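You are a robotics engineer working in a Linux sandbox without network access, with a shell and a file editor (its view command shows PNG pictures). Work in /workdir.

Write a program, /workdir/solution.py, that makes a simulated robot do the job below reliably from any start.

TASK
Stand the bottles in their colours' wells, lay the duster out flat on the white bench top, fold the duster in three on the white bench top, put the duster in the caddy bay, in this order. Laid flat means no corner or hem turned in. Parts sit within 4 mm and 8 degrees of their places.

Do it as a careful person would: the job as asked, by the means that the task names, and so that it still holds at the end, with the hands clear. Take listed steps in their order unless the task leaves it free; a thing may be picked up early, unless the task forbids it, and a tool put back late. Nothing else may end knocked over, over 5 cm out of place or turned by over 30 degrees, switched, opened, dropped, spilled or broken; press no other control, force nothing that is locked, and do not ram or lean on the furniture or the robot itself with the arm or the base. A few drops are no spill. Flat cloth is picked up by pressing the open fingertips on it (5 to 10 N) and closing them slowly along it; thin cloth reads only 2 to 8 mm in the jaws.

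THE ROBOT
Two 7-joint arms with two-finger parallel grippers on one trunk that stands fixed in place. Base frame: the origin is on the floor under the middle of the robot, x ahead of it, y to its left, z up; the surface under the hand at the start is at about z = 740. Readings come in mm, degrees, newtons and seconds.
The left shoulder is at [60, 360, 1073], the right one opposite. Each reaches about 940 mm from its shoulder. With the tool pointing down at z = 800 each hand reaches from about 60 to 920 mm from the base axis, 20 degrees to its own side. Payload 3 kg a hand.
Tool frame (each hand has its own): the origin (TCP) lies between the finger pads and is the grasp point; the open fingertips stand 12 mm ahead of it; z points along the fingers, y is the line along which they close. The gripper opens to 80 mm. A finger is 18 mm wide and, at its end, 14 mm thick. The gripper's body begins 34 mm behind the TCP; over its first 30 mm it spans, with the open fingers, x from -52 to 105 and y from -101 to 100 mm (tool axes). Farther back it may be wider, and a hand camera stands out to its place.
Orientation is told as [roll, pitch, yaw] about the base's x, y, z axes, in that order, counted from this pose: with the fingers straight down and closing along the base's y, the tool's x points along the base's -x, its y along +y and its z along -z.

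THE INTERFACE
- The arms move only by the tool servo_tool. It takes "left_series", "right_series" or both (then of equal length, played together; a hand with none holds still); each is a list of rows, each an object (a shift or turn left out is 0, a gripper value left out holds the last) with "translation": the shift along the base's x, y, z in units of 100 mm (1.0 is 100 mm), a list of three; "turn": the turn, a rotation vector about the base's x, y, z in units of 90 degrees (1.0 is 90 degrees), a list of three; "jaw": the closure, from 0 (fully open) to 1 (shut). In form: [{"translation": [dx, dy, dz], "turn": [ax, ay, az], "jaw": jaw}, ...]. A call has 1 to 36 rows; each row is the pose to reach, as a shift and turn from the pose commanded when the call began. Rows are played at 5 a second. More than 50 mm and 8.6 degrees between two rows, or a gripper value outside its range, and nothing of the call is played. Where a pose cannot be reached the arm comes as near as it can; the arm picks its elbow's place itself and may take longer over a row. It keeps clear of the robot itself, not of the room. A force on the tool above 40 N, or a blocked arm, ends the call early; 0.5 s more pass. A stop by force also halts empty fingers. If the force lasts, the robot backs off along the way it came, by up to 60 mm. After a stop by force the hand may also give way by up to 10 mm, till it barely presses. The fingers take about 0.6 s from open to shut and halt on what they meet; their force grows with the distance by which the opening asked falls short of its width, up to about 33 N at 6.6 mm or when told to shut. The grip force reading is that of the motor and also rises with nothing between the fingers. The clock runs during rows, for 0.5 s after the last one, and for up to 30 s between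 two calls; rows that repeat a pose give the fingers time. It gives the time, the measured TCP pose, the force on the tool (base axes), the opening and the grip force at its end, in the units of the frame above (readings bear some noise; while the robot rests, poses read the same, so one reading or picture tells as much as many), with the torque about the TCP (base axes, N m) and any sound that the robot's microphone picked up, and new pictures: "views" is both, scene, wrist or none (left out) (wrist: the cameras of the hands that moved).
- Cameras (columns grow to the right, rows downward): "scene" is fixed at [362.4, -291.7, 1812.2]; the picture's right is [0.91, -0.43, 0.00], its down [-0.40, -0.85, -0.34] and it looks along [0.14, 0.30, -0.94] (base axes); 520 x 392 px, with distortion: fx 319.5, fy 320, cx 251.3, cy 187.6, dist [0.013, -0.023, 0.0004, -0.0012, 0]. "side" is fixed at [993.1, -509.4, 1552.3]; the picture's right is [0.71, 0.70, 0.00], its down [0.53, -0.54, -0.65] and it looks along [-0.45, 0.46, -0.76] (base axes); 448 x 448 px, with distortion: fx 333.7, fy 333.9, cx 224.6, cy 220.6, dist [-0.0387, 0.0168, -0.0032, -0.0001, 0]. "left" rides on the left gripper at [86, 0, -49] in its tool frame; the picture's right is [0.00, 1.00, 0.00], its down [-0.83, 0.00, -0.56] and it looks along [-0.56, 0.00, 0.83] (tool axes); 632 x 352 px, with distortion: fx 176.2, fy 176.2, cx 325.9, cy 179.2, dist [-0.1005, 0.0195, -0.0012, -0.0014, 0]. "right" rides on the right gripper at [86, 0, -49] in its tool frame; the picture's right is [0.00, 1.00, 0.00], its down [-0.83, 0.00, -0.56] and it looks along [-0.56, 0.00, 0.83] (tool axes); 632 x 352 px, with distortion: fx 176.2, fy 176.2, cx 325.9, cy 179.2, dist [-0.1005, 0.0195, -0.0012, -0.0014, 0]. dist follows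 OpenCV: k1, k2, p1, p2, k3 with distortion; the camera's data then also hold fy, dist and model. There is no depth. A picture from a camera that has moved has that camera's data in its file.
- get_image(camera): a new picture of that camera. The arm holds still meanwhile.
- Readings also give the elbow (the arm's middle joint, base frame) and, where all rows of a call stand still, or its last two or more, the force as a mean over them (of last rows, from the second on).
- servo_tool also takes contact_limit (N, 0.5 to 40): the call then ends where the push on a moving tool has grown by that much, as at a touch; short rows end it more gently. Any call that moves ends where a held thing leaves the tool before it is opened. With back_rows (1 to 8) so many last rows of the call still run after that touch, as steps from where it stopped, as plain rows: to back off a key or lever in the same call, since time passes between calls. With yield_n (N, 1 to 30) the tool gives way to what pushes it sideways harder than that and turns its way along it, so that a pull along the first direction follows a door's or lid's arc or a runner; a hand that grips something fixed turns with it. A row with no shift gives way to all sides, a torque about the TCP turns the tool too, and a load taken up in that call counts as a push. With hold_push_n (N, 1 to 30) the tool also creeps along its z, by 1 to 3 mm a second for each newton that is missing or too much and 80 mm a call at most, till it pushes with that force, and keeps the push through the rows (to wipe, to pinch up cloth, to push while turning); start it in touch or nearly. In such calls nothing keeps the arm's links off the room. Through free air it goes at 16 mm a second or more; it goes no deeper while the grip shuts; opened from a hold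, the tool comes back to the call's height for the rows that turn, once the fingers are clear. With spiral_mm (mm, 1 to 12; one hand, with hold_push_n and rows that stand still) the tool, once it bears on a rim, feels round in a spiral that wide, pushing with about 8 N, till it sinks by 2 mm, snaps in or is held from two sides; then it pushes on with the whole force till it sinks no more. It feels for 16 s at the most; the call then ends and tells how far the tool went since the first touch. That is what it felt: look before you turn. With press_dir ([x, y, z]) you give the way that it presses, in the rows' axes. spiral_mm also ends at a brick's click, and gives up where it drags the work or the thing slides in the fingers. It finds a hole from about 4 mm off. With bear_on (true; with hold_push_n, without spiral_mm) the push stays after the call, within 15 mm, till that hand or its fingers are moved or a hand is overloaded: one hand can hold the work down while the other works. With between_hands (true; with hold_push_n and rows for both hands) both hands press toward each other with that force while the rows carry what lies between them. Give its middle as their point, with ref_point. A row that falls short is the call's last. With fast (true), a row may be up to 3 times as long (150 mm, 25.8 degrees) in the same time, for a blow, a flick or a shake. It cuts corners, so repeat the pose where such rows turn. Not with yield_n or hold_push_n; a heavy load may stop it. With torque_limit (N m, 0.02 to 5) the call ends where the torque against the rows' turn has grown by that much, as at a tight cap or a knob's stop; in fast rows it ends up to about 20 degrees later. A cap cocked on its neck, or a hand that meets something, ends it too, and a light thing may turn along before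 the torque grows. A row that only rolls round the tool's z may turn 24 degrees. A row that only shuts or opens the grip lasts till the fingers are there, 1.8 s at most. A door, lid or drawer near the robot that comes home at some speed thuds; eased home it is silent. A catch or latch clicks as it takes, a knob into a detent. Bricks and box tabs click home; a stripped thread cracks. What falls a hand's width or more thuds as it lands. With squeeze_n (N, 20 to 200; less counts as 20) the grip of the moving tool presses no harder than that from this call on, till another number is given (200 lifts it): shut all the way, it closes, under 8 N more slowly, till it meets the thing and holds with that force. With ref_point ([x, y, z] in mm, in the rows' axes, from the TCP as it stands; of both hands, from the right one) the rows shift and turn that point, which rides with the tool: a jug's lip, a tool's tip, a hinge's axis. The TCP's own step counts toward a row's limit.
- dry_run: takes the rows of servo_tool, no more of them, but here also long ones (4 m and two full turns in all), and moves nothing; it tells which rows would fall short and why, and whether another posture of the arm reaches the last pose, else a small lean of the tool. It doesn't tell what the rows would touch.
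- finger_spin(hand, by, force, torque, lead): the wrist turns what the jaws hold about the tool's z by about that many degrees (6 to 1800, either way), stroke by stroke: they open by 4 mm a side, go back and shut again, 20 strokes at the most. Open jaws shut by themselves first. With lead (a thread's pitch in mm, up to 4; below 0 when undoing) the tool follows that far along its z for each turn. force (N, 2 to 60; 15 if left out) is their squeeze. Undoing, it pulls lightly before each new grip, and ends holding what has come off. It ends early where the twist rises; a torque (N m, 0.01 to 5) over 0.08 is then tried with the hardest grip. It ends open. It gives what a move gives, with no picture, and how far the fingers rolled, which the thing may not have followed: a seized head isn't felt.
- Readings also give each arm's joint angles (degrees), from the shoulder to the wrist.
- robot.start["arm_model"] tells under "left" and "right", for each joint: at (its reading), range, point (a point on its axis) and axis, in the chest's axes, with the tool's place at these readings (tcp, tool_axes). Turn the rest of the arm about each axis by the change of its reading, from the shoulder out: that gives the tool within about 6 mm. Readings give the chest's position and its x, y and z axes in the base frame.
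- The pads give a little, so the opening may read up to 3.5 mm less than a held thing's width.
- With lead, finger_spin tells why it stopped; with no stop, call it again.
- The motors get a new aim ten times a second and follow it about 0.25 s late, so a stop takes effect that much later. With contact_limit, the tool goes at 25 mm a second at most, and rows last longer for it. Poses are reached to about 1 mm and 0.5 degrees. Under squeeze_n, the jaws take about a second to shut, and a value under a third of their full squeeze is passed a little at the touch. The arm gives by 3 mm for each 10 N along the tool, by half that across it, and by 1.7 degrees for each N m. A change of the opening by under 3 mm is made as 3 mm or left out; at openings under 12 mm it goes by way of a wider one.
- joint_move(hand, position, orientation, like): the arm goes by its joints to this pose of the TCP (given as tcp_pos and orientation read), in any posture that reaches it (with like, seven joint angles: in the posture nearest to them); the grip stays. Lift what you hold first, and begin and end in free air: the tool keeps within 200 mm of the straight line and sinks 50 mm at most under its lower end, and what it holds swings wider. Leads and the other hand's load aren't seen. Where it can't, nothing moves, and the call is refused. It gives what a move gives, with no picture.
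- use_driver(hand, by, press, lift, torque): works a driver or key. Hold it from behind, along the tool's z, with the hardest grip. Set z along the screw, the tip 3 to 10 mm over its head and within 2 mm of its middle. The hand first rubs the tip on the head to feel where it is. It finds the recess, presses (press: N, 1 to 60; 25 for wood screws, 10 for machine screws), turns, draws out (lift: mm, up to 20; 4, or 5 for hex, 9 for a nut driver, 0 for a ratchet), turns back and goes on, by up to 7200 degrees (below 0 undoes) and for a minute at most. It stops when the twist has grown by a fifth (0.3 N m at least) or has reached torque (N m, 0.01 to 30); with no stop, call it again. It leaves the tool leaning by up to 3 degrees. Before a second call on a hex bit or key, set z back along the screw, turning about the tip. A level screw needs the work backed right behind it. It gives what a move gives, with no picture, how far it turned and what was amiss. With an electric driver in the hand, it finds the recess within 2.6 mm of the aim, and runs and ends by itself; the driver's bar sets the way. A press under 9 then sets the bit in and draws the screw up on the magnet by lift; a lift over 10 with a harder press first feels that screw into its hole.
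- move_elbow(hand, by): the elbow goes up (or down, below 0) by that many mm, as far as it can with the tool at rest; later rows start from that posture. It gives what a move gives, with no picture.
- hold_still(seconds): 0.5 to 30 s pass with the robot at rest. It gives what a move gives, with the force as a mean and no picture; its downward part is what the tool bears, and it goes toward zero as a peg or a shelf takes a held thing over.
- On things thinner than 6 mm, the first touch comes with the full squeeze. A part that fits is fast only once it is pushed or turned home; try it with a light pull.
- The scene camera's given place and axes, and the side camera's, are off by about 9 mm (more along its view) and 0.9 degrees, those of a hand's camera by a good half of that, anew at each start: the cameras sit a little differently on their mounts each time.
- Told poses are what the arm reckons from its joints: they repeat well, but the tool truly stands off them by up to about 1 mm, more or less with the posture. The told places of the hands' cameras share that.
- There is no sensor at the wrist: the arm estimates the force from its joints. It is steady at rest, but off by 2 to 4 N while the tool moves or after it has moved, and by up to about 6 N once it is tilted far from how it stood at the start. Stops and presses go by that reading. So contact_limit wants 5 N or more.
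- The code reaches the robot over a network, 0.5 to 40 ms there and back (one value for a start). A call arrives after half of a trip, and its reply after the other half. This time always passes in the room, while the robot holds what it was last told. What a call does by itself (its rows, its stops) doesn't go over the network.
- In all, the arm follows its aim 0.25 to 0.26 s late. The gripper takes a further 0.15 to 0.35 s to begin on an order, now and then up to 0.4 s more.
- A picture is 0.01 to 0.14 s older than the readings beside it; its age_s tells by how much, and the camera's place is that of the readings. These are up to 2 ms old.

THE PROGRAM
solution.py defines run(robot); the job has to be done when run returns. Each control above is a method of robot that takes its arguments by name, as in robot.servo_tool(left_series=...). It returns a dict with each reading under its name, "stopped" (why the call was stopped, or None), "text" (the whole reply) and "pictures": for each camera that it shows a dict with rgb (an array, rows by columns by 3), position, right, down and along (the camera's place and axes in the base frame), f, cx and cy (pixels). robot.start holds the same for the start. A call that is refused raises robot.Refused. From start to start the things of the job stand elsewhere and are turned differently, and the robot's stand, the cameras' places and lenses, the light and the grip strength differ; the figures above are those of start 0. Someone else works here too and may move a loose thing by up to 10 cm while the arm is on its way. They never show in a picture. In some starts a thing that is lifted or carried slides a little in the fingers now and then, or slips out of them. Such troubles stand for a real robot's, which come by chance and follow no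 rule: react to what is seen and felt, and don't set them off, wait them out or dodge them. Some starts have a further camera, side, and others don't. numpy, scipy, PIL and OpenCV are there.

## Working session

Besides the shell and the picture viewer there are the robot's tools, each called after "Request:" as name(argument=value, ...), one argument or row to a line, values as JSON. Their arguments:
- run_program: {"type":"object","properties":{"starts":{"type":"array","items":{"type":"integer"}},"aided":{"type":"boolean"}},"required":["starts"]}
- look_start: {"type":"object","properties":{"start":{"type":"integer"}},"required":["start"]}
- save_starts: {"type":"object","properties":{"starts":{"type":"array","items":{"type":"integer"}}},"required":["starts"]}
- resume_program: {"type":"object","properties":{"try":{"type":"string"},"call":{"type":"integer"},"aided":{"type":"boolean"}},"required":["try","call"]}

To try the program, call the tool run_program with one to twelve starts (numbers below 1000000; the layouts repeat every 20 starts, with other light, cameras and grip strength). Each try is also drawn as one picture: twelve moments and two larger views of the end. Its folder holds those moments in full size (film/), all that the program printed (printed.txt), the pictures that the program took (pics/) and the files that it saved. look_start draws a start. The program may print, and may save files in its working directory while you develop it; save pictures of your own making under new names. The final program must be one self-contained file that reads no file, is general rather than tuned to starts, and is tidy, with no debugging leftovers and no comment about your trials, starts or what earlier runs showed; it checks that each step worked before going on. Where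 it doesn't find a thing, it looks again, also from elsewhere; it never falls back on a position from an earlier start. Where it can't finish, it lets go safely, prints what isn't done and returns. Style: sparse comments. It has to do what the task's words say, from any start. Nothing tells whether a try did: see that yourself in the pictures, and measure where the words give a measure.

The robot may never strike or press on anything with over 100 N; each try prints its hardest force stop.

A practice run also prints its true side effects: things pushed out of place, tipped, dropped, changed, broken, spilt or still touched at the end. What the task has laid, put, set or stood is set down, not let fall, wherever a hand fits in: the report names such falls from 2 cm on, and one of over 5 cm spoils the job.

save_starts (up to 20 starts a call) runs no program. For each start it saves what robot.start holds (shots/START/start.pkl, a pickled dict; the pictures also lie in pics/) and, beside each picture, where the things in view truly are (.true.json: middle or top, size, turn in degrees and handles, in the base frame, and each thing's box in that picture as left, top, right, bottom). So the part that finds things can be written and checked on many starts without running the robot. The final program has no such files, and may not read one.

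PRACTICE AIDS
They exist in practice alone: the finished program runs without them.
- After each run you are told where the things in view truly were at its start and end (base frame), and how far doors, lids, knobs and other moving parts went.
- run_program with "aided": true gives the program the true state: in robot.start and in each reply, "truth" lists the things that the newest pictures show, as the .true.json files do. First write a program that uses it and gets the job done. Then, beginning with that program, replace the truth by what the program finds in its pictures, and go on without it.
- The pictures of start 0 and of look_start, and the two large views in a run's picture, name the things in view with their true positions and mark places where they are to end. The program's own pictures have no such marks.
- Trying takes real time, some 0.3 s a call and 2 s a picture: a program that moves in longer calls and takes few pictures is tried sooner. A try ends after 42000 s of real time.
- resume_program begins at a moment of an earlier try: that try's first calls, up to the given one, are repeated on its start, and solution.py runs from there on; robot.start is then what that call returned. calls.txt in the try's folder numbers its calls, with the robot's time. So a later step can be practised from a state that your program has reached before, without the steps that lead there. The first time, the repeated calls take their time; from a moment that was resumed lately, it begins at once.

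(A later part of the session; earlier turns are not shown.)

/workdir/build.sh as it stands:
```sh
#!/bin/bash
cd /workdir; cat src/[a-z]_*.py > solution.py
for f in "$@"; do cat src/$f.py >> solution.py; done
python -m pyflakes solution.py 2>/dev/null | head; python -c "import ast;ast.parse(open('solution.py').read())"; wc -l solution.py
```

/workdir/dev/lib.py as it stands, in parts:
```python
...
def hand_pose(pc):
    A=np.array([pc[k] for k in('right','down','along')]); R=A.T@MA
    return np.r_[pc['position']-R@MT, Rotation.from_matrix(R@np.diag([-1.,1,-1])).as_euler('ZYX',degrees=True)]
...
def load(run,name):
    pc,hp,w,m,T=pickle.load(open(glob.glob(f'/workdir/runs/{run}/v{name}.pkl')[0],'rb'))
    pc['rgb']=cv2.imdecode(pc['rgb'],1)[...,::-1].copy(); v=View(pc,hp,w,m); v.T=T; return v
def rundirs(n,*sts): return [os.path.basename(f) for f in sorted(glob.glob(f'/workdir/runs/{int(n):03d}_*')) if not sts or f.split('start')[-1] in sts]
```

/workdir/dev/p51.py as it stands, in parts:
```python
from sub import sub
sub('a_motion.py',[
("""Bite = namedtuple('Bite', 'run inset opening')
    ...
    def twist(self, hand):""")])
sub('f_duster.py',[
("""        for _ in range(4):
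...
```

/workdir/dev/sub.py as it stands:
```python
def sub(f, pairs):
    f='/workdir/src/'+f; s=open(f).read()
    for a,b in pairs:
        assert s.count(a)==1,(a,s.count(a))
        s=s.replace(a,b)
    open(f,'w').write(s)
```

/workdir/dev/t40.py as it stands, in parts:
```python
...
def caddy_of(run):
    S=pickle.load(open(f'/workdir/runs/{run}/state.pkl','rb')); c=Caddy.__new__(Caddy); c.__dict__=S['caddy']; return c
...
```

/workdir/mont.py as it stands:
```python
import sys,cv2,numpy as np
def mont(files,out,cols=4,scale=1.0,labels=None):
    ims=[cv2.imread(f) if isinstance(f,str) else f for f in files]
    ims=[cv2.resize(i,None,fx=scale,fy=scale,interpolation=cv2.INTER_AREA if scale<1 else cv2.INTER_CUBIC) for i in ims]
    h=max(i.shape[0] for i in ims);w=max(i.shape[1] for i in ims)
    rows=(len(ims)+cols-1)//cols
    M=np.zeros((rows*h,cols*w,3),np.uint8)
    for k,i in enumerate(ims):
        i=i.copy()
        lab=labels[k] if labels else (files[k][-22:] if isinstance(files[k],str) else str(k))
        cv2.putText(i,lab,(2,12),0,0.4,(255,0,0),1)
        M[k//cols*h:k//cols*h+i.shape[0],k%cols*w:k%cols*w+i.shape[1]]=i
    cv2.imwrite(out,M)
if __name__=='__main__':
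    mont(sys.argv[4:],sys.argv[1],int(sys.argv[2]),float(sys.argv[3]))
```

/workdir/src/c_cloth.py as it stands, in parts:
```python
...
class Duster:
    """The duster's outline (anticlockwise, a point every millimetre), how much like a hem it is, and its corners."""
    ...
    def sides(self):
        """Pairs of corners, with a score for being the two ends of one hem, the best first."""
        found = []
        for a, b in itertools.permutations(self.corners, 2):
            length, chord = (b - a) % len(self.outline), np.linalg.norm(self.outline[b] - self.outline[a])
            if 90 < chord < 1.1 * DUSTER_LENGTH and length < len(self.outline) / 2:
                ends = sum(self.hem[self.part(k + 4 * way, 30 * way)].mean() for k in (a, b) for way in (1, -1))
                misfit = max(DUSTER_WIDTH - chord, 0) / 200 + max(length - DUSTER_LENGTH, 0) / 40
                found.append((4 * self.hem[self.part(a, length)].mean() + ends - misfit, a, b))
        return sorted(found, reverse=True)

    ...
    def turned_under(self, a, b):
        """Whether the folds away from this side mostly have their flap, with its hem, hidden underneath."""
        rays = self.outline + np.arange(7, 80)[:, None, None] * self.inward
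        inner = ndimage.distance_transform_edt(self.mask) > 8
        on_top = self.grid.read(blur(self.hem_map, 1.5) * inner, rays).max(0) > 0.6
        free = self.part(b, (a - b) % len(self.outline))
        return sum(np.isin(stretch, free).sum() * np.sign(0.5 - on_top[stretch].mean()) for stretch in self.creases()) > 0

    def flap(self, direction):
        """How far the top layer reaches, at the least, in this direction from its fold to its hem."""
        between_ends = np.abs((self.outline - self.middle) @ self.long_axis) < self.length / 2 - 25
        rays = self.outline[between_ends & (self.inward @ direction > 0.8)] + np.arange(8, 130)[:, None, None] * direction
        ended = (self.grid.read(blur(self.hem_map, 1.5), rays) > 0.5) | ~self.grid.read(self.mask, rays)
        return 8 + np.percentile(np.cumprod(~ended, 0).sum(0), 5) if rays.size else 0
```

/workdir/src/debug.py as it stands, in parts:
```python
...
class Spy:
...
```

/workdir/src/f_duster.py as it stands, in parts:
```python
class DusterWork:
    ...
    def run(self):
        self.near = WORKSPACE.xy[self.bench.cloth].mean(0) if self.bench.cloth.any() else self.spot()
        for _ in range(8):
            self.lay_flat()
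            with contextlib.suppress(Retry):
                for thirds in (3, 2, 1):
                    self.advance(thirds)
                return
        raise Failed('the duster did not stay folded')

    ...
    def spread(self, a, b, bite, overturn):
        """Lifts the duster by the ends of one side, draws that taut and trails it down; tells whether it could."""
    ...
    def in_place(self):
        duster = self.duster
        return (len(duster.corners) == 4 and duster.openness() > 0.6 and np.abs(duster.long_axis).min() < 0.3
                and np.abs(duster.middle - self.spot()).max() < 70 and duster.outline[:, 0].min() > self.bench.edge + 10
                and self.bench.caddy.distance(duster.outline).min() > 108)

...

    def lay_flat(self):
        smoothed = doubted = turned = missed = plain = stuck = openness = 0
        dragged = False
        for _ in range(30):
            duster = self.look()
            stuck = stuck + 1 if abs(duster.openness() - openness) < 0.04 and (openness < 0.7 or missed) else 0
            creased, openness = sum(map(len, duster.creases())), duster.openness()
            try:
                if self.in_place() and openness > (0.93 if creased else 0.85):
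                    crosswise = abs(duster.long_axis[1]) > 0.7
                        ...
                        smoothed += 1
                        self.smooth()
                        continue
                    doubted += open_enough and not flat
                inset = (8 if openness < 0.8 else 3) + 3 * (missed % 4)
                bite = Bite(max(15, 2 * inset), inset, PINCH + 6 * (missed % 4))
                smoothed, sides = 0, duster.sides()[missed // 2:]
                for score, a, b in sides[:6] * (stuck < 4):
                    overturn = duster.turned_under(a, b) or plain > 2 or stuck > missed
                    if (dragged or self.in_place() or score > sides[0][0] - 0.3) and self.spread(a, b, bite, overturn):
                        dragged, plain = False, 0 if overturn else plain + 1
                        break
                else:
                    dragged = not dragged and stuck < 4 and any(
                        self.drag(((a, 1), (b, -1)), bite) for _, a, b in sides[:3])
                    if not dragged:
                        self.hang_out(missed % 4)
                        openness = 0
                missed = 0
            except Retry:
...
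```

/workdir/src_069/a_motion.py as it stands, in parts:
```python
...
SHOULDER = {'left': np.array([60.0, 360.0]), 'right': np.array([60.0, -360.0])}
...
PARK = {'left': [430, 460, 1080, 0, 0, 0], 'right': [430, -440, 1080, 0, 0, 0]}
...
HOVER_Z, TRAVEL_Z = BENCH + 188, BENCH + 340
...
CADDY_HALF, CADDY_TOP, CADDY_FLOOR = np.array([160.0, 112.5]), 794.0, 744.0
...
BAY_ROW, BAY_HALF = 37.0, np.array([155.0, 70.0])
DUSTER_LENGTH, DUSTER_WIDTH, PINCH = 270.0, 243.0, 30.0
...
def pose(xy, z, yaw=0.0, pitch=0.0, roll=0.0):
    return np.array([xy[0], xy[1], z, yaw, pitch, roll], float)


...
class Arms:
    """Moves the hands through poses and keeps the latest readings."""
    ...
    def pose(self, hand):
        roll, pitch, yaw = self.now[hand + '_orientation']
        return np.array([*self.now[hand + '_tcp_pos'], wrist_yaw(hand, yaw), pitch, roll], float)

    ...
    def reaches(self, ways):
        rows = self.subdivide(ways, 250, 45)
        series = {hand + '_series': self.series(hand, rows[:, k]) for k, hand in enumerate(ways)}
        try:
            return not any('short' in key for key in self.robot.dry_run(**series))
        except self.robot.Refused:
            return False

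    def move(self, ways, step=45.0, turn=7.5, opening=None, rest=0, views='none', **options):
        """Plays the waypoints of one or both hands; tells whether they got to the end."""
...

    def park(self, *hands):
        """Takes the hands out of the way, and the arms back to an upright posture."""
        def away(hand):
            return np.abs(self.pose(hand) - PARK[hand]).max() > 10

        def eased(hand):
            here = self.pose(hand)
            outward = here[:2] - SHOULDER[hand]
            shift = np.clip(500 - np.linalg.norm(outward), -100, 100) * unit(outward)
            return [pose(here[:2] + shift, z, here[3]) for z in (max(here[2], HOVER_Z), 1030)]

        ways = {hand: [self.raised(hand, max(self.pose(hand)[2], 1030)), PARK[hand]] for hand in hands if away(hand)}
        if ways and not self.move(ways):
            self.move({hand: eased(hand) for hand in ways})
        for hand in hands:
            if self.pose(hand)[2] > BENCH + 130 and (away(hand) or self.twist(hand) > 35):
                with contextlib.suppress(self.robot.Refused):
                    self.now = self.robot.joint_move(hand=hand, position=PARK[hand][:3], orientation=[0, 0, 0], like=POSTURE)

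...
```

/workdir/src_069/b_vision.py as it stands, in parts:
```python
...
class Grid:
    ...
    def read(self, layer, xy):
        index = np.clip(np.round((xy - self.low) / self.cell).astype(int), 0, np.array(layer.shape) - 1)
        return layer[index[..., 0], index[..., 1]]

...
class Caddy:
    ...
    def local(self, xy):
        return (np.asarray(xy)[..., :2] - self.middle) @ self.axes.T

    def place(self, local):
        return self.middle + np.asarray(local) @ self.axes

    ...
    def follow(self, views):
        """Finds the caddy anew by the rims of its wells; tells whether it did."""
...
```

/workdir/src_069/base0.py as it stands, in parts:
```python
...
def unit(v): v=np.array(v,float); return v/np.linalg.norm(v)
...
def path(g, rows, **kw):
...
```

View /tmp/o.png

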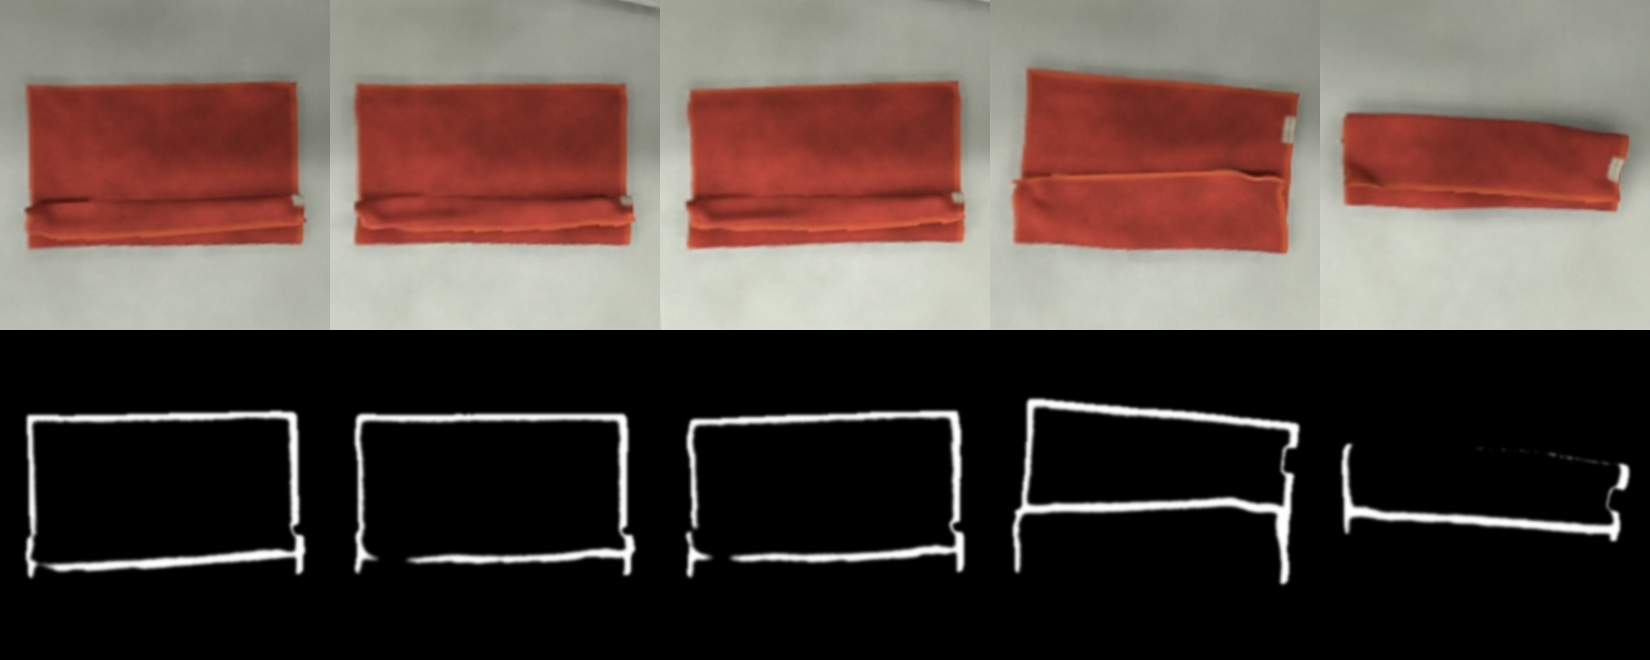

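```bash
cd /workdir; sed -n '95,113p;296,316p' runs/072_start253/log.txt | cut -c1-250; cat src/e_bottles.py
```

```text
      find_bottle[[V36l],yellow,<<run_path>.Grid object at 0x7f80687e891] -> None
      #37 t=77.8 l1 [393.  396.1 914.2][0. 0. 0.] F[-0.  0.  1.] w=63.6 q3=-8   
      #38 t=80.3 l10 [392.8 396.6 870.8][-0.  0. -0.] F[ 0. -0.  1.] w=63.6 q3=-9   
      #39 t=81.0 l1 [394.3 396.8 870.8][ 0. -0.  0.] F[ 0. -1.  2.] w=63.6 q3=-8   
      #40 t=82.3 l1 [394.6 396.9 871.5][ 0. -0.  0.] F[-1. -1.  3.] w=28.2 q3=-8   
    pick -> True
    carry[left,blue,[368. 268.],0]
      route[left,[394.6 396.9],[368. 268.],arr(240, 375)]
      route -> [[394.6 396.9] [368.  268. ]]
      #41 t=84.3 l7 [368.1 267.7 886.6][ 0.  0. -0.] F[ 0.  0. -2.] w=26.7 q3=5   
         TRUE glass cleaner bottle [368.0, 268.0, 831.0] 0   
      in_hand[left,blue]
      in_hand -> <blue [367.2 267.6 885.1] ax[0. 0.] q=0.90>
    carry -> <blue [367.2 267.6 885.1] ax[0. 0.] q=0.90>
    set_down[left,<blue [367.2 267.6 885.1] ax[0. 0.] q=0.90>]
      #42 t=85.2 l1 [367.8 267.9 879.4][ 0.  0. -0.] F[ 0. -1. -1.] w=26.7 q3=5   
      #43 t=86.8 l12 [368.  268.  873.8][ 0.  0. -0.] F[ 0. -1. -2.] w=26.7 q3=5  stopped in row 6 (left hand): the force on the tool passed its limit at 40 N (the readings are from after the  
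      #44 t=87.9 l1 [367.9 267.9 873.9][ 0.  0. -0.] F[ 0. -1.  2.] w=53.7 q3=5   
      #45 t=89.2 l4 [367.2 268.2 937.6][0. 0. 0.] F[-1. -0.  1.] w=53.7 q3=4   
      #125 dry {}
    can_swing -> True
    #126 t=278.5 r9 [ 425.2 -151.6  820.1][-1. 35.  0.] F[-1. -1.  1.] w=63.6 q3=15   
    #127 t=281.7 r13 [ 427.  -152.1  764.1][-1. 35. -0.] F[-2. -2.  0.] w=63.6 q3=13   
    #128 t=283.2 r1 [ 426.8 -152.2  763.9][-1. 35. -0.] F[-1. -2.  0.] w=26.4 q3=13   
    #129 t=288.2 r14 [ 292.8 -148.9  887.1][ -1. -55.  -0.] F[ 1. -2. -3.] w=26.4 q3=-58   
       TRUE bath cleaner bottle [293.0, -149.0, 827.0] 0   
    in_hand[right,red]
    in_hand -> <red [ 294.2 -148.4  884.1] ax[0. 0.] q=0.73>
    set_down[right,<red [ 294.2 -148.4  884.1] ax[0. 0.] q=0.73>]
      #130 t=289.2 r1 [ 292.5 -148.9  881.1][ -1. -55.  -0.] F[ 0. -2. -2.] w=26.4 q3=-57   
      #131 t=290.6 r12 [ 292.1 -148.6  878.5][ -1. -55.   0.] F[ 0. -2. -1.] w=26.4 q3=-56  stopped in row 4 (right hand): the force on the tool changed by as much as was asked; the commanded pose now l 
      #132 t=291.9 r1 [ 292.1 -148.5  878.5][ -1. -55.   0.] F[ 0. -2. -1.] w=54.3 q3=-56   
      #133 t=293.6 r5 [ 256.4 -147.4  936.7][ -1. -55.   0.] F[-1. -2. -1.] w=54.3 q3=-62   
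    #134 t=294.3 r11 [ 256.4 -147.4  936.7][ -1. -55.   0.] F[-1. -2. -1.] w=54.3 q3=-62   {'right hand out of reach, approached as far as the arm can': 'row 1 (row 1: joint 1, 6 at its end (1 is at the shoulder); short by 33.0 mm and 0.0 degrees)'}
    #135 t=295.3 r11 [ 269.7 -132.1  934.7][ -1. -45.  -0.] F[-1. -0. -1.] w=54.3 q3=-73   {'right hand out of reach, approached as far as the arm can': 'row 2 (row 2: joint 1, 6 at its end (1 is at the shoulder); short by 5.0 mm and 4.0 degrees)'}
    #136 t=297.0  stopped (right hand): the force on the tool passed its limit at 53 N (the readings are from after the stop); t 
advance[<red [ 294.2 -148.4  871. ] ax[0. 0.] q=0.00>]
  #137 t=299.3 r12 [ 295.  -106.5  951.8][  1. -36.   0.] F[-0. -0. -2.] w=54.3 q3=-97   {'right hand out of reach, approached as far as the arm can': 'row 2 (row 2: joint 1, 5 at its end (1 is at the shoulder); short by 39.0 mm and 1.0 degrees)'}
  #138 t=300.5 r7 [325.1 -74.9 951.7][  1. -20.   0.] F[-0. -2. -0.] w=54.3 q3=-64   {'right hand out of reach, approached as far as the arm can': 'row 3 (row 3: joint 5, 6 at its end (1 is at the shoulder); short by 15.0 mm and 6.0 degrees)'}
  #139 t=305.2   


class BottleWork:
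    """Takes the bottles by their caps and stands them in their wells."""

    def __init__(self, arms, bench):
        self.arms, self.bench = arms, bench

    def seated(self, colour):
        bottle = self.bench.bottles[colour]
        return bool(bottle and bottle.upright() and bottle.at(0)[2] < CADDY_FLOOR + 12
                    and np.linalg.norm(bottle.at(40)[:2] - self.bench.caddy.well(colour)) < 14)

    def run(self):
        bench, tries = self.bench, dict.fromkeys(HUES, 0)
        while waiting := [colour for colour in HUES if not self.seated(colour) and tries[colour] < 20]:
            seen = [bench.bottles[colour] for colour in waiting if bench.bottles[colour]]
            if len(seen) < len(waiting):
                lost = next(colour for colour in waiting if not bench.bottles[colour])
                tries[lost] += 5
                bench.survey(60 if tries[lost] % 2 else -50)
                continue
            bottle = min(seen, key=lambda b: (b.upright(), np.linalg.norm(b.cap[:2] - SHOULDER['right'])))
            tries[bottle.colour] += 1
            try:
                self.advance(bottle)
                if not all(map(self.seated, HUES)):
                    continue
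            except Retry:
                self.let_go()
            bench.survey()
        if waiting := [colour for colour in HUES if not self.seated(colour)]:
            raise Failed('not in its well: ' + ', '.join(waiting))

    def confirm(self):
        """Looks whether the bottles still stand in their wells, and puts back those that don't."""
        bench, views = self.bench, self.bench.look_into_caddy()
        for colour in HUES:
            seen = bench.home(colour).fitted(views, STANDING)
            bench.bottles[colour] = seen if seen.quality > 0.48 else None
        if not all(map(self.seated, HUES)):
            bench.survey()
            self.run()

    def advance(self, bottle):
        """Brings a bottle one step on: onto its foot, within the right hand's reach, or into its well."""
        arms, bench, colour = self.arms, self.bench, bottle.colour
        if not bottle.upright():
            return self.stand_up(bottle)
        well, yaw = bench.caddy.well(colour), self.free_yaw(bottle)
        if np.linalg.norm(bottle.cap[:2] - SHOULDER['right']) < 765:
            arms.ready('right')
            for pitch in easy_pitches('right', (0, 8, 12, -12, 20), well, bottle.cap):
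                over_well = [pose(well, z, 0, pitch) for z in (HOVER_Z + 20, CADDY_FLOOR + CAP_HEIGHT)]
                if arms.reaches({'right': self.approach('right', bottle.cap, yaw, pitch) + over_well}):
                    if self.pick('right', bottle, yaw, pitch):
                        self.insert(colour)
                    return None
        return self.relay(bottle, bench.free_spot(bottle.cap[:2], 75, HANDS, colour, reach=700))

    def relay(self, bottle, spot):
        yaw = self.free_yaw(bottle)
        for hand in nearest_hands(bottle.cap):
            self.arms.ready(hand)
            for pitch in easy_pitches(hand, (0, -12, 12, -24, 24, -36), spot, bottle.cap):
                ends = [pose(xy, bottle.cap[2], yaw, pitch) for xy in (bottle.cap, spot)]
                if self.arms.reaches({hand: self.approach(hand, bottle.cap, yaw, pitch) + ends}):
                    if self.pick(hand, bottle, yaw, pitch):
                        self.set_down(hand, self.carry(hand, bottle.colour, spot, yaw))
                    return
        raise Retry

    def free_yaw(self, bottle):
        def room(yaw):
            fingers = bottle.cap[:2] + np.outer((-45, 45), toward(yaw + 90))
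            return min(20, self.bench.finger_room(fingers, bottle.cap[2], bottle.colour))
        return max((0, 30, -30, 60, -60), key=room)

    def approach(self, hand, xy, yaw, pitch):
        """Waypoints to a place over the bottles; long ways lead past the leaflet on the robot's side."""
        here, goal = self.arms.pose(hand), pose(xy, HOVER_Z, yaw, pitch)
        way = [self.arms.raised(hand, max(here[2], HOVER_Z))]
        if abs(goal[1] - here[1]) > 250:
            x = min(goal[0], self.bench.edge + 380)
            way.append(pose((x, goal[1] - 30 * np.sign(goal[1] - here[1])), HOVER_Z + 15, yaw, pitch))
        return way + [goal]

    def pick(self, hand, bottle, yaw, pitch):
        """Grips the cap; tells whether it did, or found that the bottle stands elsewhere by now."""
        arms, bench, colour = self.arms, self.bench, bottle.colour
        views = bench.look({hand: self.approach(hand, bottle.cap, yaw, pitch)}, opening=64)
        self.track(views)
        seen = bench.bottles[colour] = self.standing(bench.bottles[colour], views)
        if np.linalg.norm(seen.cap[:2] - bottle.cap[:2]) > 12:
            return False
        grip = pose(seen.cap, seen.cap[2], yaw, pitch)
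        arms.move({hand: grip + 43 * UP})
        if not arms.move({hand: grip}, step=5, contact_limit=8, rest=1, views='wrist'):
            raise Retry
        seen = self.standing(seen, [bench.view(hand)])
        if np.linalg.norm(seen.cap - grip[:3]) > 12:
            raise Retry
        if np.linalg.norm(seen.cap - arms.pose(hand)[:3]) > 1.5:
            arms.move({hand: pose(seen.cap, seen.cap[2], yaw, pitch)}, step=5)
        self.grip(hand)
        return True

    def standing(self, bottle, views):
        """The bottle as these views show it: flat on its foot, or else leaning."""
        seen = Bottle(bottle.colour, at_height(bottle.cap, self.bench.floor(bottle.cap) + CAP_HEIGHT)).fitted(views, STANDING)
        if seen.quality < 0.5:
            seen = bottle.fitted(views, LYING)
        if seen.quality < 0.5:
            raise Retry
        return seen

    def track(self, views):
        """Looks for the standing bottles that aren't in these views where they were."""
        for colour, bottle in self.bench.bottles.items():
            if bottle and bottle.upright() and not self.seated(colour):
                if bottle.fitted(views, STANDING, (1,)).quality < 0.5:
                    found = find_bottle(views, colour, Grid(bottle.cap[:2] - 150, bottle.cap[:2] + 150, 3.0))
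                    if found and found.quality > 0.7:
                        self.bench.bottles[colour] = found

    def grip(self, hand, width=27, leeway=7):
        self.arms.stay([hand], opening=0, squeeze_n=200)
        if abs(self.arms.width(hand) - width) > leeway:
            raise Retry

    def shift(self, hand, way, **options):
        if not self.arms.move({hand: way}, **options) or self.arms.width(hand) < 18:
            raise Retry

    def carry(self, hand, colour, goal, yaw):
        """Carries the held bottle as low as the things in its way allow; gives it as it then hangs."""
        here = self.arms.pose(hand)
        for lift in (16, 80, 180):
            way = self.bench.route(hand, here[:2], goal, self.bench.clearance(lift, colour))
            if way is not None and (lift > 60 or self.bench.caddy.distance(here[:2]) > 0):
                break
        else:
            way = [here, goal]
        z = BENCH + CAP_HEIGHT + lift
        poses = [pose(here, z, *here[3:])] + [pose(xy, z, yaw, here[4]) for xy in way[1:]]
        self.shift(hand, poses, step=[20] + [32] * (len(way) - 1), rest=1, views='wrist')
        return self.in_hand(hand, colour)

    def in_hand(self, hand, colour):
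        views, expected = [self.bench.view(hand)], Bottle(colour, self.arms.pose(hand)[:3])
        held = expected.fitted(views, (4, 4, 10, 10, 10), (5, 3, 2, 1))
        if held.quality < 0.5:
            raise Retry
        return held if held.lean() > 2 else expected.fitted(views, (3, 3, 8, 0, 0))

    def has_slid(self, hand, held):
        return held.lean() > 3 or (np.abs(held.cap - self.arms.pose(hand)[:3]) > (4, 4, 7)).any()

    def standing_pose(self, hand, held, foot):
        """The hand's pose in which the bottle that it holds stands upright on that foot."""
        here = self.arms.pose(hand)
        righting = Rotation.align_vectors([(0, 0, 1)], [held.axis])[0]
        yaw, pitch, roll = (righting * Rotation.from_euler('ZYX', here[3:], degrees=True)).as_euler('ZYX', degrees=True)
        return np.r_[foot + righting.apply(here[:3] - held.at(0)), wrist_yaw(hand, yaw), pitch, roll]

    def set_down(self, hand, held):
        foot = at_height(held.cap, BENCH)
        goal = self.standing_pose(hand, held, foot)
        self.shift(hand, goal + 7 * UP, step=20)
        self.arms.move({hand: goal - 10 * UP}, step=1.5, contact_limit=5)
        self.release(hand)
        self.bench.bottles[held.colour] = Bottle(held.colour, foot + (0, 0, CAP_HEIGHT))

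    def release(self, hand):
        arms, opening = self.arms, min(max(self.arms.width(hand) + 22, 54), 80)
        arms.stay([hand], opening=opening)
        arms.move({hand: self.retreat(arms.pose(hand))}, step=25, opening=opening, rest=1)

    @staticmethod
    def retreat(place):
        back = place - np.r_[45 * tool_axes(place)[:, 2], 0, 0, 0]
        return [back, pose(back, max(back[2], HOVER_Z + 10), *place[3:])]

    def let_go(self):
        """Lowers whatever is held till it bears, and takes the hands off it."""
        arms = self.arms
        arms.stay(HANDS, 3)
        for hand in HANDS:
            if 8 < arms.width(hand) < 52:
                arms.move({hand: arms.raised(hand, BENCH + 22)}, step=2.5, contact_limit=5)
            if arms.pose(hand)[2] < TRAVEL_Z - 20:
                self.release(hand)

    def insert(self, colour):
        arms, bench, caddy, hand = self.arms, self.bench, self.bench.caddy, 'right'
        beside = bench.free_spot(caddy.place((caddy.wells[colour][0], CADDY_HALF[1] + 55)), 50, [hand], colour)
        if caddy.distance(arms.pose(hand)) > caddy.distance(beside) + 20:
            held = self.carry(hand, colour, beside, 0)
            if self.has_slid(hand, held):
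                return self.set_down(hand, held)
        for _ in range(3):
            held = self.carry(hand, colour, caddy.place(caddy.wells[colour] + (0, 85)), 0)
            views = [bench.view(hand)]
            well = fit_well(views, colour, caddy.well(colour))
            if well is None:
                caddy.follow(views)
                continue
            caddy.middle = caddy.middle + well - caddy.well(colour)
            goal, depth = self.standing_pose(hand, held, at_height(well, CADDY_FLOOR)), CADDY_TOP - CADDY_FLOOR
            over = pose(goal, max(goal[2] + depth + 14, arms.pose(hand)[2]), *goal[3:])
            self.shift(hand, [pose(held.cap, *over[2:]), over], step=30)
            arms.move({hand: [goal + rise * UP for rise in (depth + 3, depth - 8, 10, -9)]},
                      step=(5, 2, 5, 1.6), contact_limit=7)
            if arms.width(hand) < 18:
                raise Retry
            if arms.pose(hand)[2] < goal[2] + 19:
                self.release(hand)
                bench.bottles[colour] = bench.home(colour)
                if not stands_in_well([bench.view(hand)], bench.home(colour)):
                    raise Retry
                return None
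            self.shift(hand, over, step=15)
        self.set_down(hand, self.carry(hand, colour, beside, 0))
        raise Retry

    def stand_up(self, bottle):
        """Swings a fallen bottle up by its cap; where there is no room for that, it is laid elsewhere first."""
        arms, bench = self.arms, self.bench
        hand = nearest_hands(bottle.at(70))[0]
        arms.ready(hand)
        bottle = bench.bottles[bottle.colour] = self.lying(hand, bottle)
        if bottle.upright():
            return
        arms.ready(hand)
        if not self.can_swing(hand, bottle):
            self.make_room(hand, bottle)
            return
        over, near, grip, *arc = self.swing(hand, bottle)
        bottle = bottle.fitted(bench.look({hand: [over, near]}, opening=64), LEVEL)
        over, near, grip, *arc = self.swing(hand, bottle)
        if bottle.quality < 0.5 or not arms.move({hand: [near, grip]}, step=5, contact_limit=10):
            raise Retry
        self.grip(hand)
        self.shift(hand, arc, step=20, rest=1, views='wrist')
        self.set_down(hand, self.in_hand(hand, bottle.colour))
        arms.park(hand)

    def lying(self, hand, bottle):
        """The fallen bottle as two looks from above its axis show it."""
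        bench, middle, yaw = self.bench, bottle.at(70)[:2], (heading(bottle.axis) + 90) % 180 - 90
        views = [bench.look({hand: self.approach(hand, middle + run * toward(yaw), yaw, 5)}, opening=76)[0] for run in (0, 80)]
        seen = bottle.fitted(views, LYING)
        if seen.quality < 0.6:
            seen = find_bottle(views, bottle.colour, Grid(middle - 220, middle + 220, 3.0)) or seen
        if seen.quality < 0.4:
            raise Retry
        level = bench.floor(seen.at(70)) + BOTTLE_RADIUS
        if seen.at(70)[2] > level + 9:
            return seen
        return type(seen)(seen.colour, at_height(seen.cap, level), at_height(seen.axis, 0)).fitted(views, LEVEL)

    @staticmethod
    def swing(hand, bottle):
        yaw, along = wrist_yaw(hand, heading(bottle.axis)), unit(bottle.axis[:2])
        length = CAP_HEIGHT + 4
        way = [pose(bottle.at(length), z, yaw, 35) for z in (HOVER_Z, BENCH + 80, BENCH + BOTTLE_RADIUS + 1)]
        for angle in range(0, 91, 15):
            cos, sin = toward(angle)
            way.append(pose(bottle.at(0)[:2] + along * length * cos,
                            BENCH + 12 + length * sin + BOTTLE_RADIUS * cos, yaw, 35 - angle))
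        return way

    def swing_room(self, colour, feet, along):
        """The room that is left round bottle and hand in a swing from each of these feet."""
        rooms = [feet[..., 0] + min(150 * along[0], 0) - self.bench.edge - 40]
        for lift, needs in ((0, {0: 40, 80: 70, 170: 95}), (70, {-90: 80, 0: 105, 100: 105, 260: 50})):
            free = self.bench.obstacles(lift, colour)
            rooms += [WORKSPACE.read(free, feet + height * along) - need for height, need in needs.items()]
        return np.min(rooms, 0)

    def can_swing(self, hand, bottle):
        way = self.swing(hand, bottle)
        return (max(bottle.at(0)[2], bottle.cap[2]) < BENCH + 30
                and self.swing_room(bottle.colour, bottle.at(0)[:2], unit(bottle.axis[:2])) > 0
                and self.arms.reaches({hand: way + self.retreat(way[-1])}))

    def open_places(self, hand, bottle):
        """Places where the bottle could be swung up, the best first."""
        feet, places = WORKSPACE.xy[self.bench.caddy.local(WORKSPACE.xy)[..., 1] > CADDY_HALF[1]], []
        for along in toward(np.arange(-120, 121, 30)).T:
            radius = np.linalg.norm(feet + 70 * along - SHOULDER[hand], axis=1)
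            cost = (np.abs(radius - 540) + 0.3 * np.linalg.norm(feet - bottle.at(0)[:2], axis=1)
                    + 30 * np.maximum(25 - self.swing_room(bottle.colour, feet, along), 0))
            cap = at_height(feet[cost.argmin()] + CAP_HEIGHT * along, BENCH + BOTTLE_RADIUS)
            places.append((cost.min(), Bottle(bottle.colour, cap, (*along, 0))))
        return (place for _, place in sorted(places, key=lambda entry: entry[0]) if self.can_swing(hand, place))

    def holds(self, hand, bottle, sign):
        """Grips from above on a fallen bottle, along or against its axis, with nothing else in the jaws."""
        bench, side, rise = self.bench, across(unit(bottle.axis[:2])), 90 - bottle.lean()
        gaps, parts = itertools.product((14, 5), repeat=2), ((70, 44.5), (90, 44.5), (40, 44.5), (135, 27))
        for (left, right), (height, width) in itertools.product(gaps, parts):
            xy, z = bottle.at(height)[:2] + (left - right) / 2 * side, bottle.at(height)[2] + width / 8
            grip, opening = pose(xy, z, wrist_yaw(hand, heading(sign * bottle.axis)), -sign * rise / 2), width + left + right
            reach = (opening / 2 + 14 + max(CADDY_TOP - z - 13, 0)) * side
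            jaws = np.linspace(xy - reach, xy + reach, 40)[:, None] + np.outer((-9, 9), across(side))
            if sign * rise > -25 and bench.finger_room(jaws, z - 12, bottle.colour) > 2 and bench.off_leaflet(grip):
                yield Hold(grip, opening, height, width)

    def crowding(self, colour, *places):
        area = np.concatenate([under_hand(place) for place in places])
        return [other for other in self.bench.others(colour) if other.upright() and other.distance(area).min() < 8]

    def make_room(self, hand, bottle):
        """Lays a fallen bottle in the open, or else takes a bottle that hinders this out of the way, or rolls it free."""
        colour, hindering, grippable = bottle.colour, [], False
        for sign in sorted((1, -1), key=lambda sign: -sign * bottle.axis[:2] @ toward(MIDDLE_YAW[hand] / 2)):
            hold = min(self.holds(hand, bottle, sign), key=lambda hold: len(self.crowding(colour, hold.pose)), default=None)
            if hold and self.arms.reaches({hand: [hold.pose + 170 * UP, hold.pose]}):
                if crowd := self.crowding(colour, hold.pose):
                    hindering.append(crowd)
                elif any(self.lay_at(hand, bottle, place, hold, sign) for place in self.open_places(hand, bottle)):
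                    return
                else:
                    grippable = True
        if grippable:
            hindering = [[other] for other in self.bench.others(colour) if other.upright() and not self.seated(other.colour)]
        if hindering:
            self.clear_away(min(hindering, key=len)[0], bottle)
        else:
            self.roll(hand, bottle)

    def clear_away(self, other, fallen):
        bench = self.bench
        if self.seated(other.colour) or bench.caddy.distance(fallen.at(70)) < 30:
            self.relay(other, bench.free_spot((bench.edge + 340, 150), 70, HANDS, other.colour))
        else:
            self.advance(other)

    def lay_at(self, hand, bottle, place, hold, sign):
        """Lifts a fallen bottle as it lies to another place; tells whether the arm could reach both."""
        arms, grip = self.arms, hold.pose
        goal = pose(place.at(hold.height), place.cap[2] + 4, wrist_yaw(hand, heading(sign * place.axis)), -grip[4])
        over, beyond = (pose(end, HOVER_Z + 10, *end[3:]) for end in (grip, goal))
        if not arms.reaches({hand: [over, grip, over, beyond, goal]}):
            return False
        arms.move({hand: over}, opening=hold.opening)
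        arms.move({hand: [grip + 50 * UP, grip]}, step=(5, 2.5), contact_limit=10)
        if arms.pose(hand)[2] > grip[2] + 4:
            arms.move({hand: over}, step=20)
            self.roll(hand, bottle)
            return True
        self.grip(hand, hold.width, 2.5)
        self.shift(hand, [over, beyond, goal + 30 * UP], step=(15, 30, 20))
        arms.move({hand: goal - 8 * UP}, step=2, contact_limit=6)
        self.release(hand)
        self.bench.bottles[bottle.colour] = place
        return True

    def roll(self, hand, bottle):
        """Rolls a fallen bottle a little way off what it lies against, under the shut fingertips."""
        arms, bench, colour, middle = self.arms, self.bench, bottle.colour, bottle.at(60)

        def room(side):
            xy = np.array([bottle.at(height)[:2] + 15 * side for height in (5, 55, 105)])
            return min(bench.finger_room(xy, BENCH, colour), WORKSPACE.read(bench.clearance(200), xy).min() - 30)

        side = max((across(unit(sign * bottle.axis[:2])) for sign in (1, -1)), key=room)
        top, stroke = middle[2] + BOTTLE_RADIUS / np.linalg.norm(bottle.axis[:2]), pose(36 * side, 0)
        touches = [pose(middle[:2] - 3 * side, top + 22, yaw) for yaw in sorted(range(-90, 91, 15), key=abs)]
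        for touch in sorted(filter(bench.off_leaflet, touches), key=lambda p: len(self.crowding(colour, p, p + stroke))):
            over = pose(touch, HOVER_Z + 10, touch[3])
            if arms.reaches({hand: [over, touch]}):
                if crowd := self.crowding(colour, touch, touch + stroke):
                    return self.clear_away(crowd[0], bottle)
                arms.move({hand: [over, touch + 20 * UP, touch]}, opening=0, step=(45, 15, 5))
                arms.bear_down([hand], 6)
                arms.move({hand: arms.pose(hand) + stroke}, step=3, hold_push_n=6, contact_limit=14)
                arms.move({hand: arms.raised(hand, over[2])}, step=20, rest=5)
                return None
        raise Retry
```

```bash
cd /workdir; sed -n 130,138p runs/072_start253/calls.txt; cat > src/run_t.py <<'EOF'


def run(robot):
    arms = Arms(robot); hand = 'right'
    here = arms.pose(hand); print(here, robot.start['right_joint angles'])
    outward = here[:2] - SHOULDER[hand]
    shift = np.clip(500 - np.linalg.norm(outward), -100, 100) * unit(outward)
    for name, s in (('out', shift), ('0', 0 * shift), ('2out', 2 * shift), ('x', (100, 0))):
        for tilt in (0, 0.5, 1):
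            way = [pose(here[:2] + s, z, here[3], tilt * here[4]) for z in (max(here[2], HOVER_Z), 1030)]
            print(name, tilt, [int(arms.reaches({hand: w})) for w in (way[:1], way, way[1:], way + [PARK[hand]])], end='; ')
EOF
./build.sh run_t
```

```text
130 289.2 s servo_tool
131 290.6 s servo_tool
132 291.9 s servo_tool
133 293.6 s servo_tool
134 294.3 s servo_tool
135 295.3 s servo_tool
136 297.0 s joint_move
137 299.3 s servo_tool
138 300.5 s servo_tool
1680 solution.py
```

Request:
resume_program(
  try="072_start253",
  call=134,
)

```text
start 253: the program ran to its end; ended at 294 s after 48 calls; force stops 1, the hardest at 40 N; side effects: none; picture: runs/073_start253/film.png
truly, at the start (base frame, mm): glass cleaner bottle middle [394.0, 397.0, 818.0], turned 15.0 degrees; bath cleaner bottle middle [486.0, 406.0, 818.0], turned 85.0 degrees; wood polish bottle middle [738.0, 207.0, 818.0], turned -18.0 degrees; air freshener bottle middle [596.0, 270.0, 818.0], turned -74.0 degrees; duster middle [362.0, 47.0, 755.0], its own corners [[392.0, 46.0, 743.0], [452.0, -39.0, 744.0], [336.0, -47.0, 742.0], [262.0, 98.0, 751.0]], 44% lying open; white bench top top [595.0, -100.0, 740.0], turned -90.0 degrees; caddy bay top [425.0, -363.0, 744.0], turned -90.0 degrees; caddy leaflet middle [738.0, -209.0, 873.0], turned -82.0 degrees; caddy middle [425.0, -400.0, 767.0], turned -90.0 degrees
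truly, at the end (base frame, mm): glass cleaner bottle middle [539.0, -475.0, 822.0], turned 10.0 degrees; bath cleaner bottle middle [292.0, -149.0, 818.0], turned 170.0 degrees; wood polish bottle middle [738.0, 207.0, 818.0], turned -18.0 degrees; air freshener bottle middle [309.0, -476.0, 822.0], turned -76.0 degrees; duster middle [362.0, 47.0, 755.0], its own corners [[392.0, 46.0, 743.0], [452.0, -39.0, 744.0], [336.0, -47.0, 742.0], [262.0, 98.0, 751.0]], 44% lying open; white bench top top [595.0, -100.0, 740.0], turned -90.0 degrees; caddy bay top [425.0, -363.0, 744.0], turned -90.0 degrees; caddy middle [425.0, -401.0, 767.0], turned -90.0 degrees
[ 256.3 -147.4  936.7   -1.1  -55.     0. ] [164.1, 26.6, -61.9, 167.4, 113.5, -32.8, -10.4]
out 0 [0, 0, 0, 0]; out 0.5 [1, 0, 0, 0]; out 1 [1, 1, 0, 0]; 0 0 [0, 0, 0, 0]; 0 0.5 [0, 0, 0, 0]; 0 1 [1, 0, 0, 0]; 2out 0 [0, 0, 0, 0]; 2out 0.5 [1, 0, 0, 0]; 2out 1 [1, 1, 1, 0]; x 0 [0, 0, 0, 0]; x 0.5 [0, 0, 0, 0]; x 1 [1, 1, 0, 0];
```

```bash
cd /workdir/dev; python - <<'EOF'
from sub import sub
sub('a_motion.py',[('''        def eased(hand):
            here = self.pose(hand)
            outward = here[:2] - SHOULDER[hand]
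            shift = np.clip(500 - np.linalg.norm(outward), -100, 100) * unit(outward)
            return [pose(here[:2] + shift, z, here[3]) for z in (max(here[2], HOVER_Z), 1030)]

''',''),
('''            self.move({hand: eased(hand) for hand in ways})
''','''            for hand in ways:
                self.ease(hand)
'''),
('''    def park(self, *hands):''','''    def ease(self, hand):
        """Lifts a hand whose arm is cramped or stretched, by a way that the arm can follow."""
        here = self.pose(hand)
        outward = here[:2] - SHOULDER[hand]
        shift = np.clip(500 - np.linalg.norm(outward), -100, 100) * unit(outward)
        ways = [{hand: [pose(here[:2] + moved * shift, z, here[3], *tilted * here[4:]) for z in (max(here[2], HOVER_Z), 1030)]}
                for moved, tilted in ((1, 0), (1, 1), (0, 0))]
        self.move(next(filter(self.reaches, ways), ways[0]))

    def park(self, *hands):''')])
sub('f_duster.py',[
('''        for _ in range(8):
            self.lay_flat()
''','''        for again in range(8):
            self.lay_flat(overturn=again > 0)
'''),
('''    def lay_flat(self):
''','''    def lay_flat(self, overturn):
        """Spreads and smooths the duster till it lies flat; with overturn, on its other face."""
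'''),
('''                    overturn = duster.turned_under(a, b) or plain > 2 or stuck > missed
                    if (dragged or self.in_place() or score > sides[0][0] - 0.3) and self.spread(a, b, bite, overturn):
                        dragged, plain = False, 0 if overturn else plain + 1
''','''                    over = overturn or duster.turned_under(a, b) or plain > 2 or stuck > missed
                    if (dragged or self.in_place() or score > sides[0][0] - 0.3) and self.spread(a, b, bite, over):
                        dragged, overturn, plain = False, False, 0 if over else plain + 1
'''),
('> 0.13:','> 0.15:'),
])
sub('c_cloth.py',[('misfit = max(DUSTER_WIDTH - chord, 0) / 200','misfit = max(DUSTER_LENGTH - chord, 0) / 200')])
EOF
cd ..; cat > src/run_t.py <<'EOF'


def run(robot):
    arms = Arms(Spy(robot)); arms.park('right'); print(open('log.txt').read())
EOF
./build.sh debug run_t
```

```text
1775 solution.py
```

Request:
resume_program(
  try="072_start253",
  call=134,
)

```text
start 253: the program ran to its end; ended at 302 s after 5 calls; force stops 0; side effects: none; picture: runs/074_start253/film.png
truly, at the start (base frame, mm): glass cleaner bottle middle [394.0, 397.0, 818.0], turned 15.0 degrees; bath cleaner bottle middle [486.0, 406.0, 818.0], turned 85.0 degrees; wood polish bottle middle [738.0, 207.0, 818.0], turned -18.0 degrees; air freshener bottle middle [596.0, 270.0, 818.0], turned -74.0 degrees; duster middle [362.0, 47.0, 755.0], its own corners [[392.0, 46.0, 743.0], [452.0, -39.0, 744.0], [336.0, -47.0, 742.0], [262.0, 98.0, 751.0]], 44% lying open; white bench top top [595.0, -100.0, 740.0], turned -90.0 degrees; caddy bay top [425.0, -363.0, 744.0], turned -90.0 degrees; caddy leaflet middle [738.0, -209.0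, 873.0], turned -82.0 degrees; caddy middle [425.0, -400.0, 767.0], turned -90.0 degrees
truly, at the end (base frame, mm): glass cleaner bottle middle [539.0, -475.0, 822.0], turned 10.0 degrees; bath cleaner bottle middle [292.0, -149.0, 818.0], turned 170.0 degrees; wood polish bottle middle [738.0, 207.0, 818.0], turned -18.0 degrees; air freshener bottle middle [309.0, -476.0, 822.0], turned -76.0 degrees; duster middle [362.0, 47.0, 755.0], its own corners [[392.0, 46.0, 743.0], [452.0, -39.0, 744.0], [336.0, -47.0, 742.0], [262.0, 98.0, 751.0]], 44% lying open; white bench top top [595.0, -100.0, 740.0], turned -90.0 degrees; caddy bay top [425.0, -363.0, 744.0], turned -90.0 degrees; caddy middle [425.0, -401.0, 767.0], turned -90.0 degrees
#1 t=295.0 r11 [ 256.9 -146.5  936.6][ -1. -55.   0.] F[-1. -2. -1.] w=54.3 q3=-62   
#2 dry {'right hand would fall short': 'row 1, 2, 3 (row 1: joint 1, 6 at its end (1 is at the shoulder); short by 30.0 mm and 18.0 degrees; another posture of the arm reaches the last pose)'}
#3 dry {}
#4 t=296.7 r6 [ 325.2  -73.5 1030.3][ -1. -55.   0.] F[ 1. -0. -1.] w=54.3 q3=-89   
#5 t=302.1
```

```bash
cd /workdir/dev; cat > t84.py <<'EOF'
from lib import *
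from t40 import caddy_of
from multiprocessing import Pool
def one(run):
    if not os.path.exists(f'/workdir/runs/{run}/state.pkl'): return []
    S=pickle.load(open(f'/workdir/runs/{run}/state.pkl','rb'))
    N=[os.path.basename(f)[1:-4] for f in sorted(glob.glob(f'/workdir/runs/{run}/v*r.pkl'))][-10:]; out=[]
    V=[load(run,n) for n in N]
    for a,b in zip(V,V[1:]):
        if abs(a.hand_pose[2]-990)<6 and abs(a.hand_pose[4]-10)<4 and abs(b.hand_pose[4]-30)<4:
            c=caddy_of(run); t=b.T['duster']; bay=np.array(b.T['caddy']['centre'][:2])+(0,37.5)
            if np.linalg.norm(np.array(t['centre'][:2])-bay)>25 or not 0.3<t['lies_open']<0.4: continue
            c.follow([a,b])
            r=dict(run=run,true=np.array(t['centre'][:2])-bay,t=t)
            for z in (6,10,14):
                d=Duster([a,b],c.place((0,BAY_ROW)),c,CADDY_FLOOR+z)
                r[z]=(c.local(d.grid.xy[d.mask])-(0,BAY_ROW)).astype(np.float32)
                if z==10: r['flap']=d.flap(c.axes[1]); r['L']=d.length; r['W']=d.width
            out.append(r)
    return out
if __name__=='__main__':
    runs=[r for n in list(range(40,73)) for r in rundirs(n)]
    with Pool(2) as p: R=sum(p.map(one,runs),[])
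    pickle.dump(R,open('/tmp/bay.pkl','wb')); print(len(R),len({r['run'] for r in R}))
EOF
time python t84.py; cat > t85.py <<'EOF'
from lib import *
R=[r for r in pickle.load(open('/tmp/bay.pkl','rb')) if r['L']>260 and r['flap']>48]; print(len(R),len({r['run'] for r in R}))
T=np.array([r['true'] for r in R])
for z in (6,10,14):
    for name,f in dict(mean=lambda p:p.mean(0),p1=lambda p:np.percentile(p,(1,99),axis=0).mean(0),p3=lambda p:np.percentile(p,(3,97),axis=0).mean(0),p10=lambda p:np.percentile(p,(10,90),axis=0).mean(0)).items():
        E=np.array([f(r[z]) for r in R])-T; print(z,name,E.mean(0),E.std(0),np.abs(E-E.mean(0)).max(0))
E=np.array([r[10].mean(0) for r in R])-T
X=np.array([[r['flap'],r['W'],r['L'],*r['true']] for r in R]); print(np.corrcoef(np.c_[E,X].T)[:2,2:])
EOF
python t85.py
```

```text
133 54
99 42
6 mean [0.09 0.17] [2.59 1.52] [6.8  4.63]
6 p1 [1.69 0.65] [1.83 2.04] [5.58 5.83]
6 p3 [0.95 0.31] [1.98 1.8 ] [5.97 5.24]
6 p10 [0.29 0.21] [2.17 1.57] [5.88 4.79]
10 mean [0.09 0.27] [2.54 1.45] [6.33 4.46]
10 p1 [1.67 0.76] [1.84 1.97] [5.67 5.25]
10 p3 [0.94 0.38] [1.98 1.75] [6.32 5.59]
10 p10 [0.26 0.36] [2.18 1.5 ] [6.2  4.62]
14 mean [0.12 0.5 ] [2.54 1.38] [6.51 4.22]
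14 p1 [1.67 0.96] [1.87 1.92] [5.73 5.07]
14 p3 [0.97 0.64] [2.   1.67] [6.45 4.88]
14 p10 [0.29 0.59] [2.16 1.47] [6.42 4.39]
[[-0.06  0.38  0.24 -0.07 -0.23]
 [-0.34  0.02 -0.01 -0.01 -0.13]]
real	1m1.171s
user	1m45.451s
sys	0m9.045s
```

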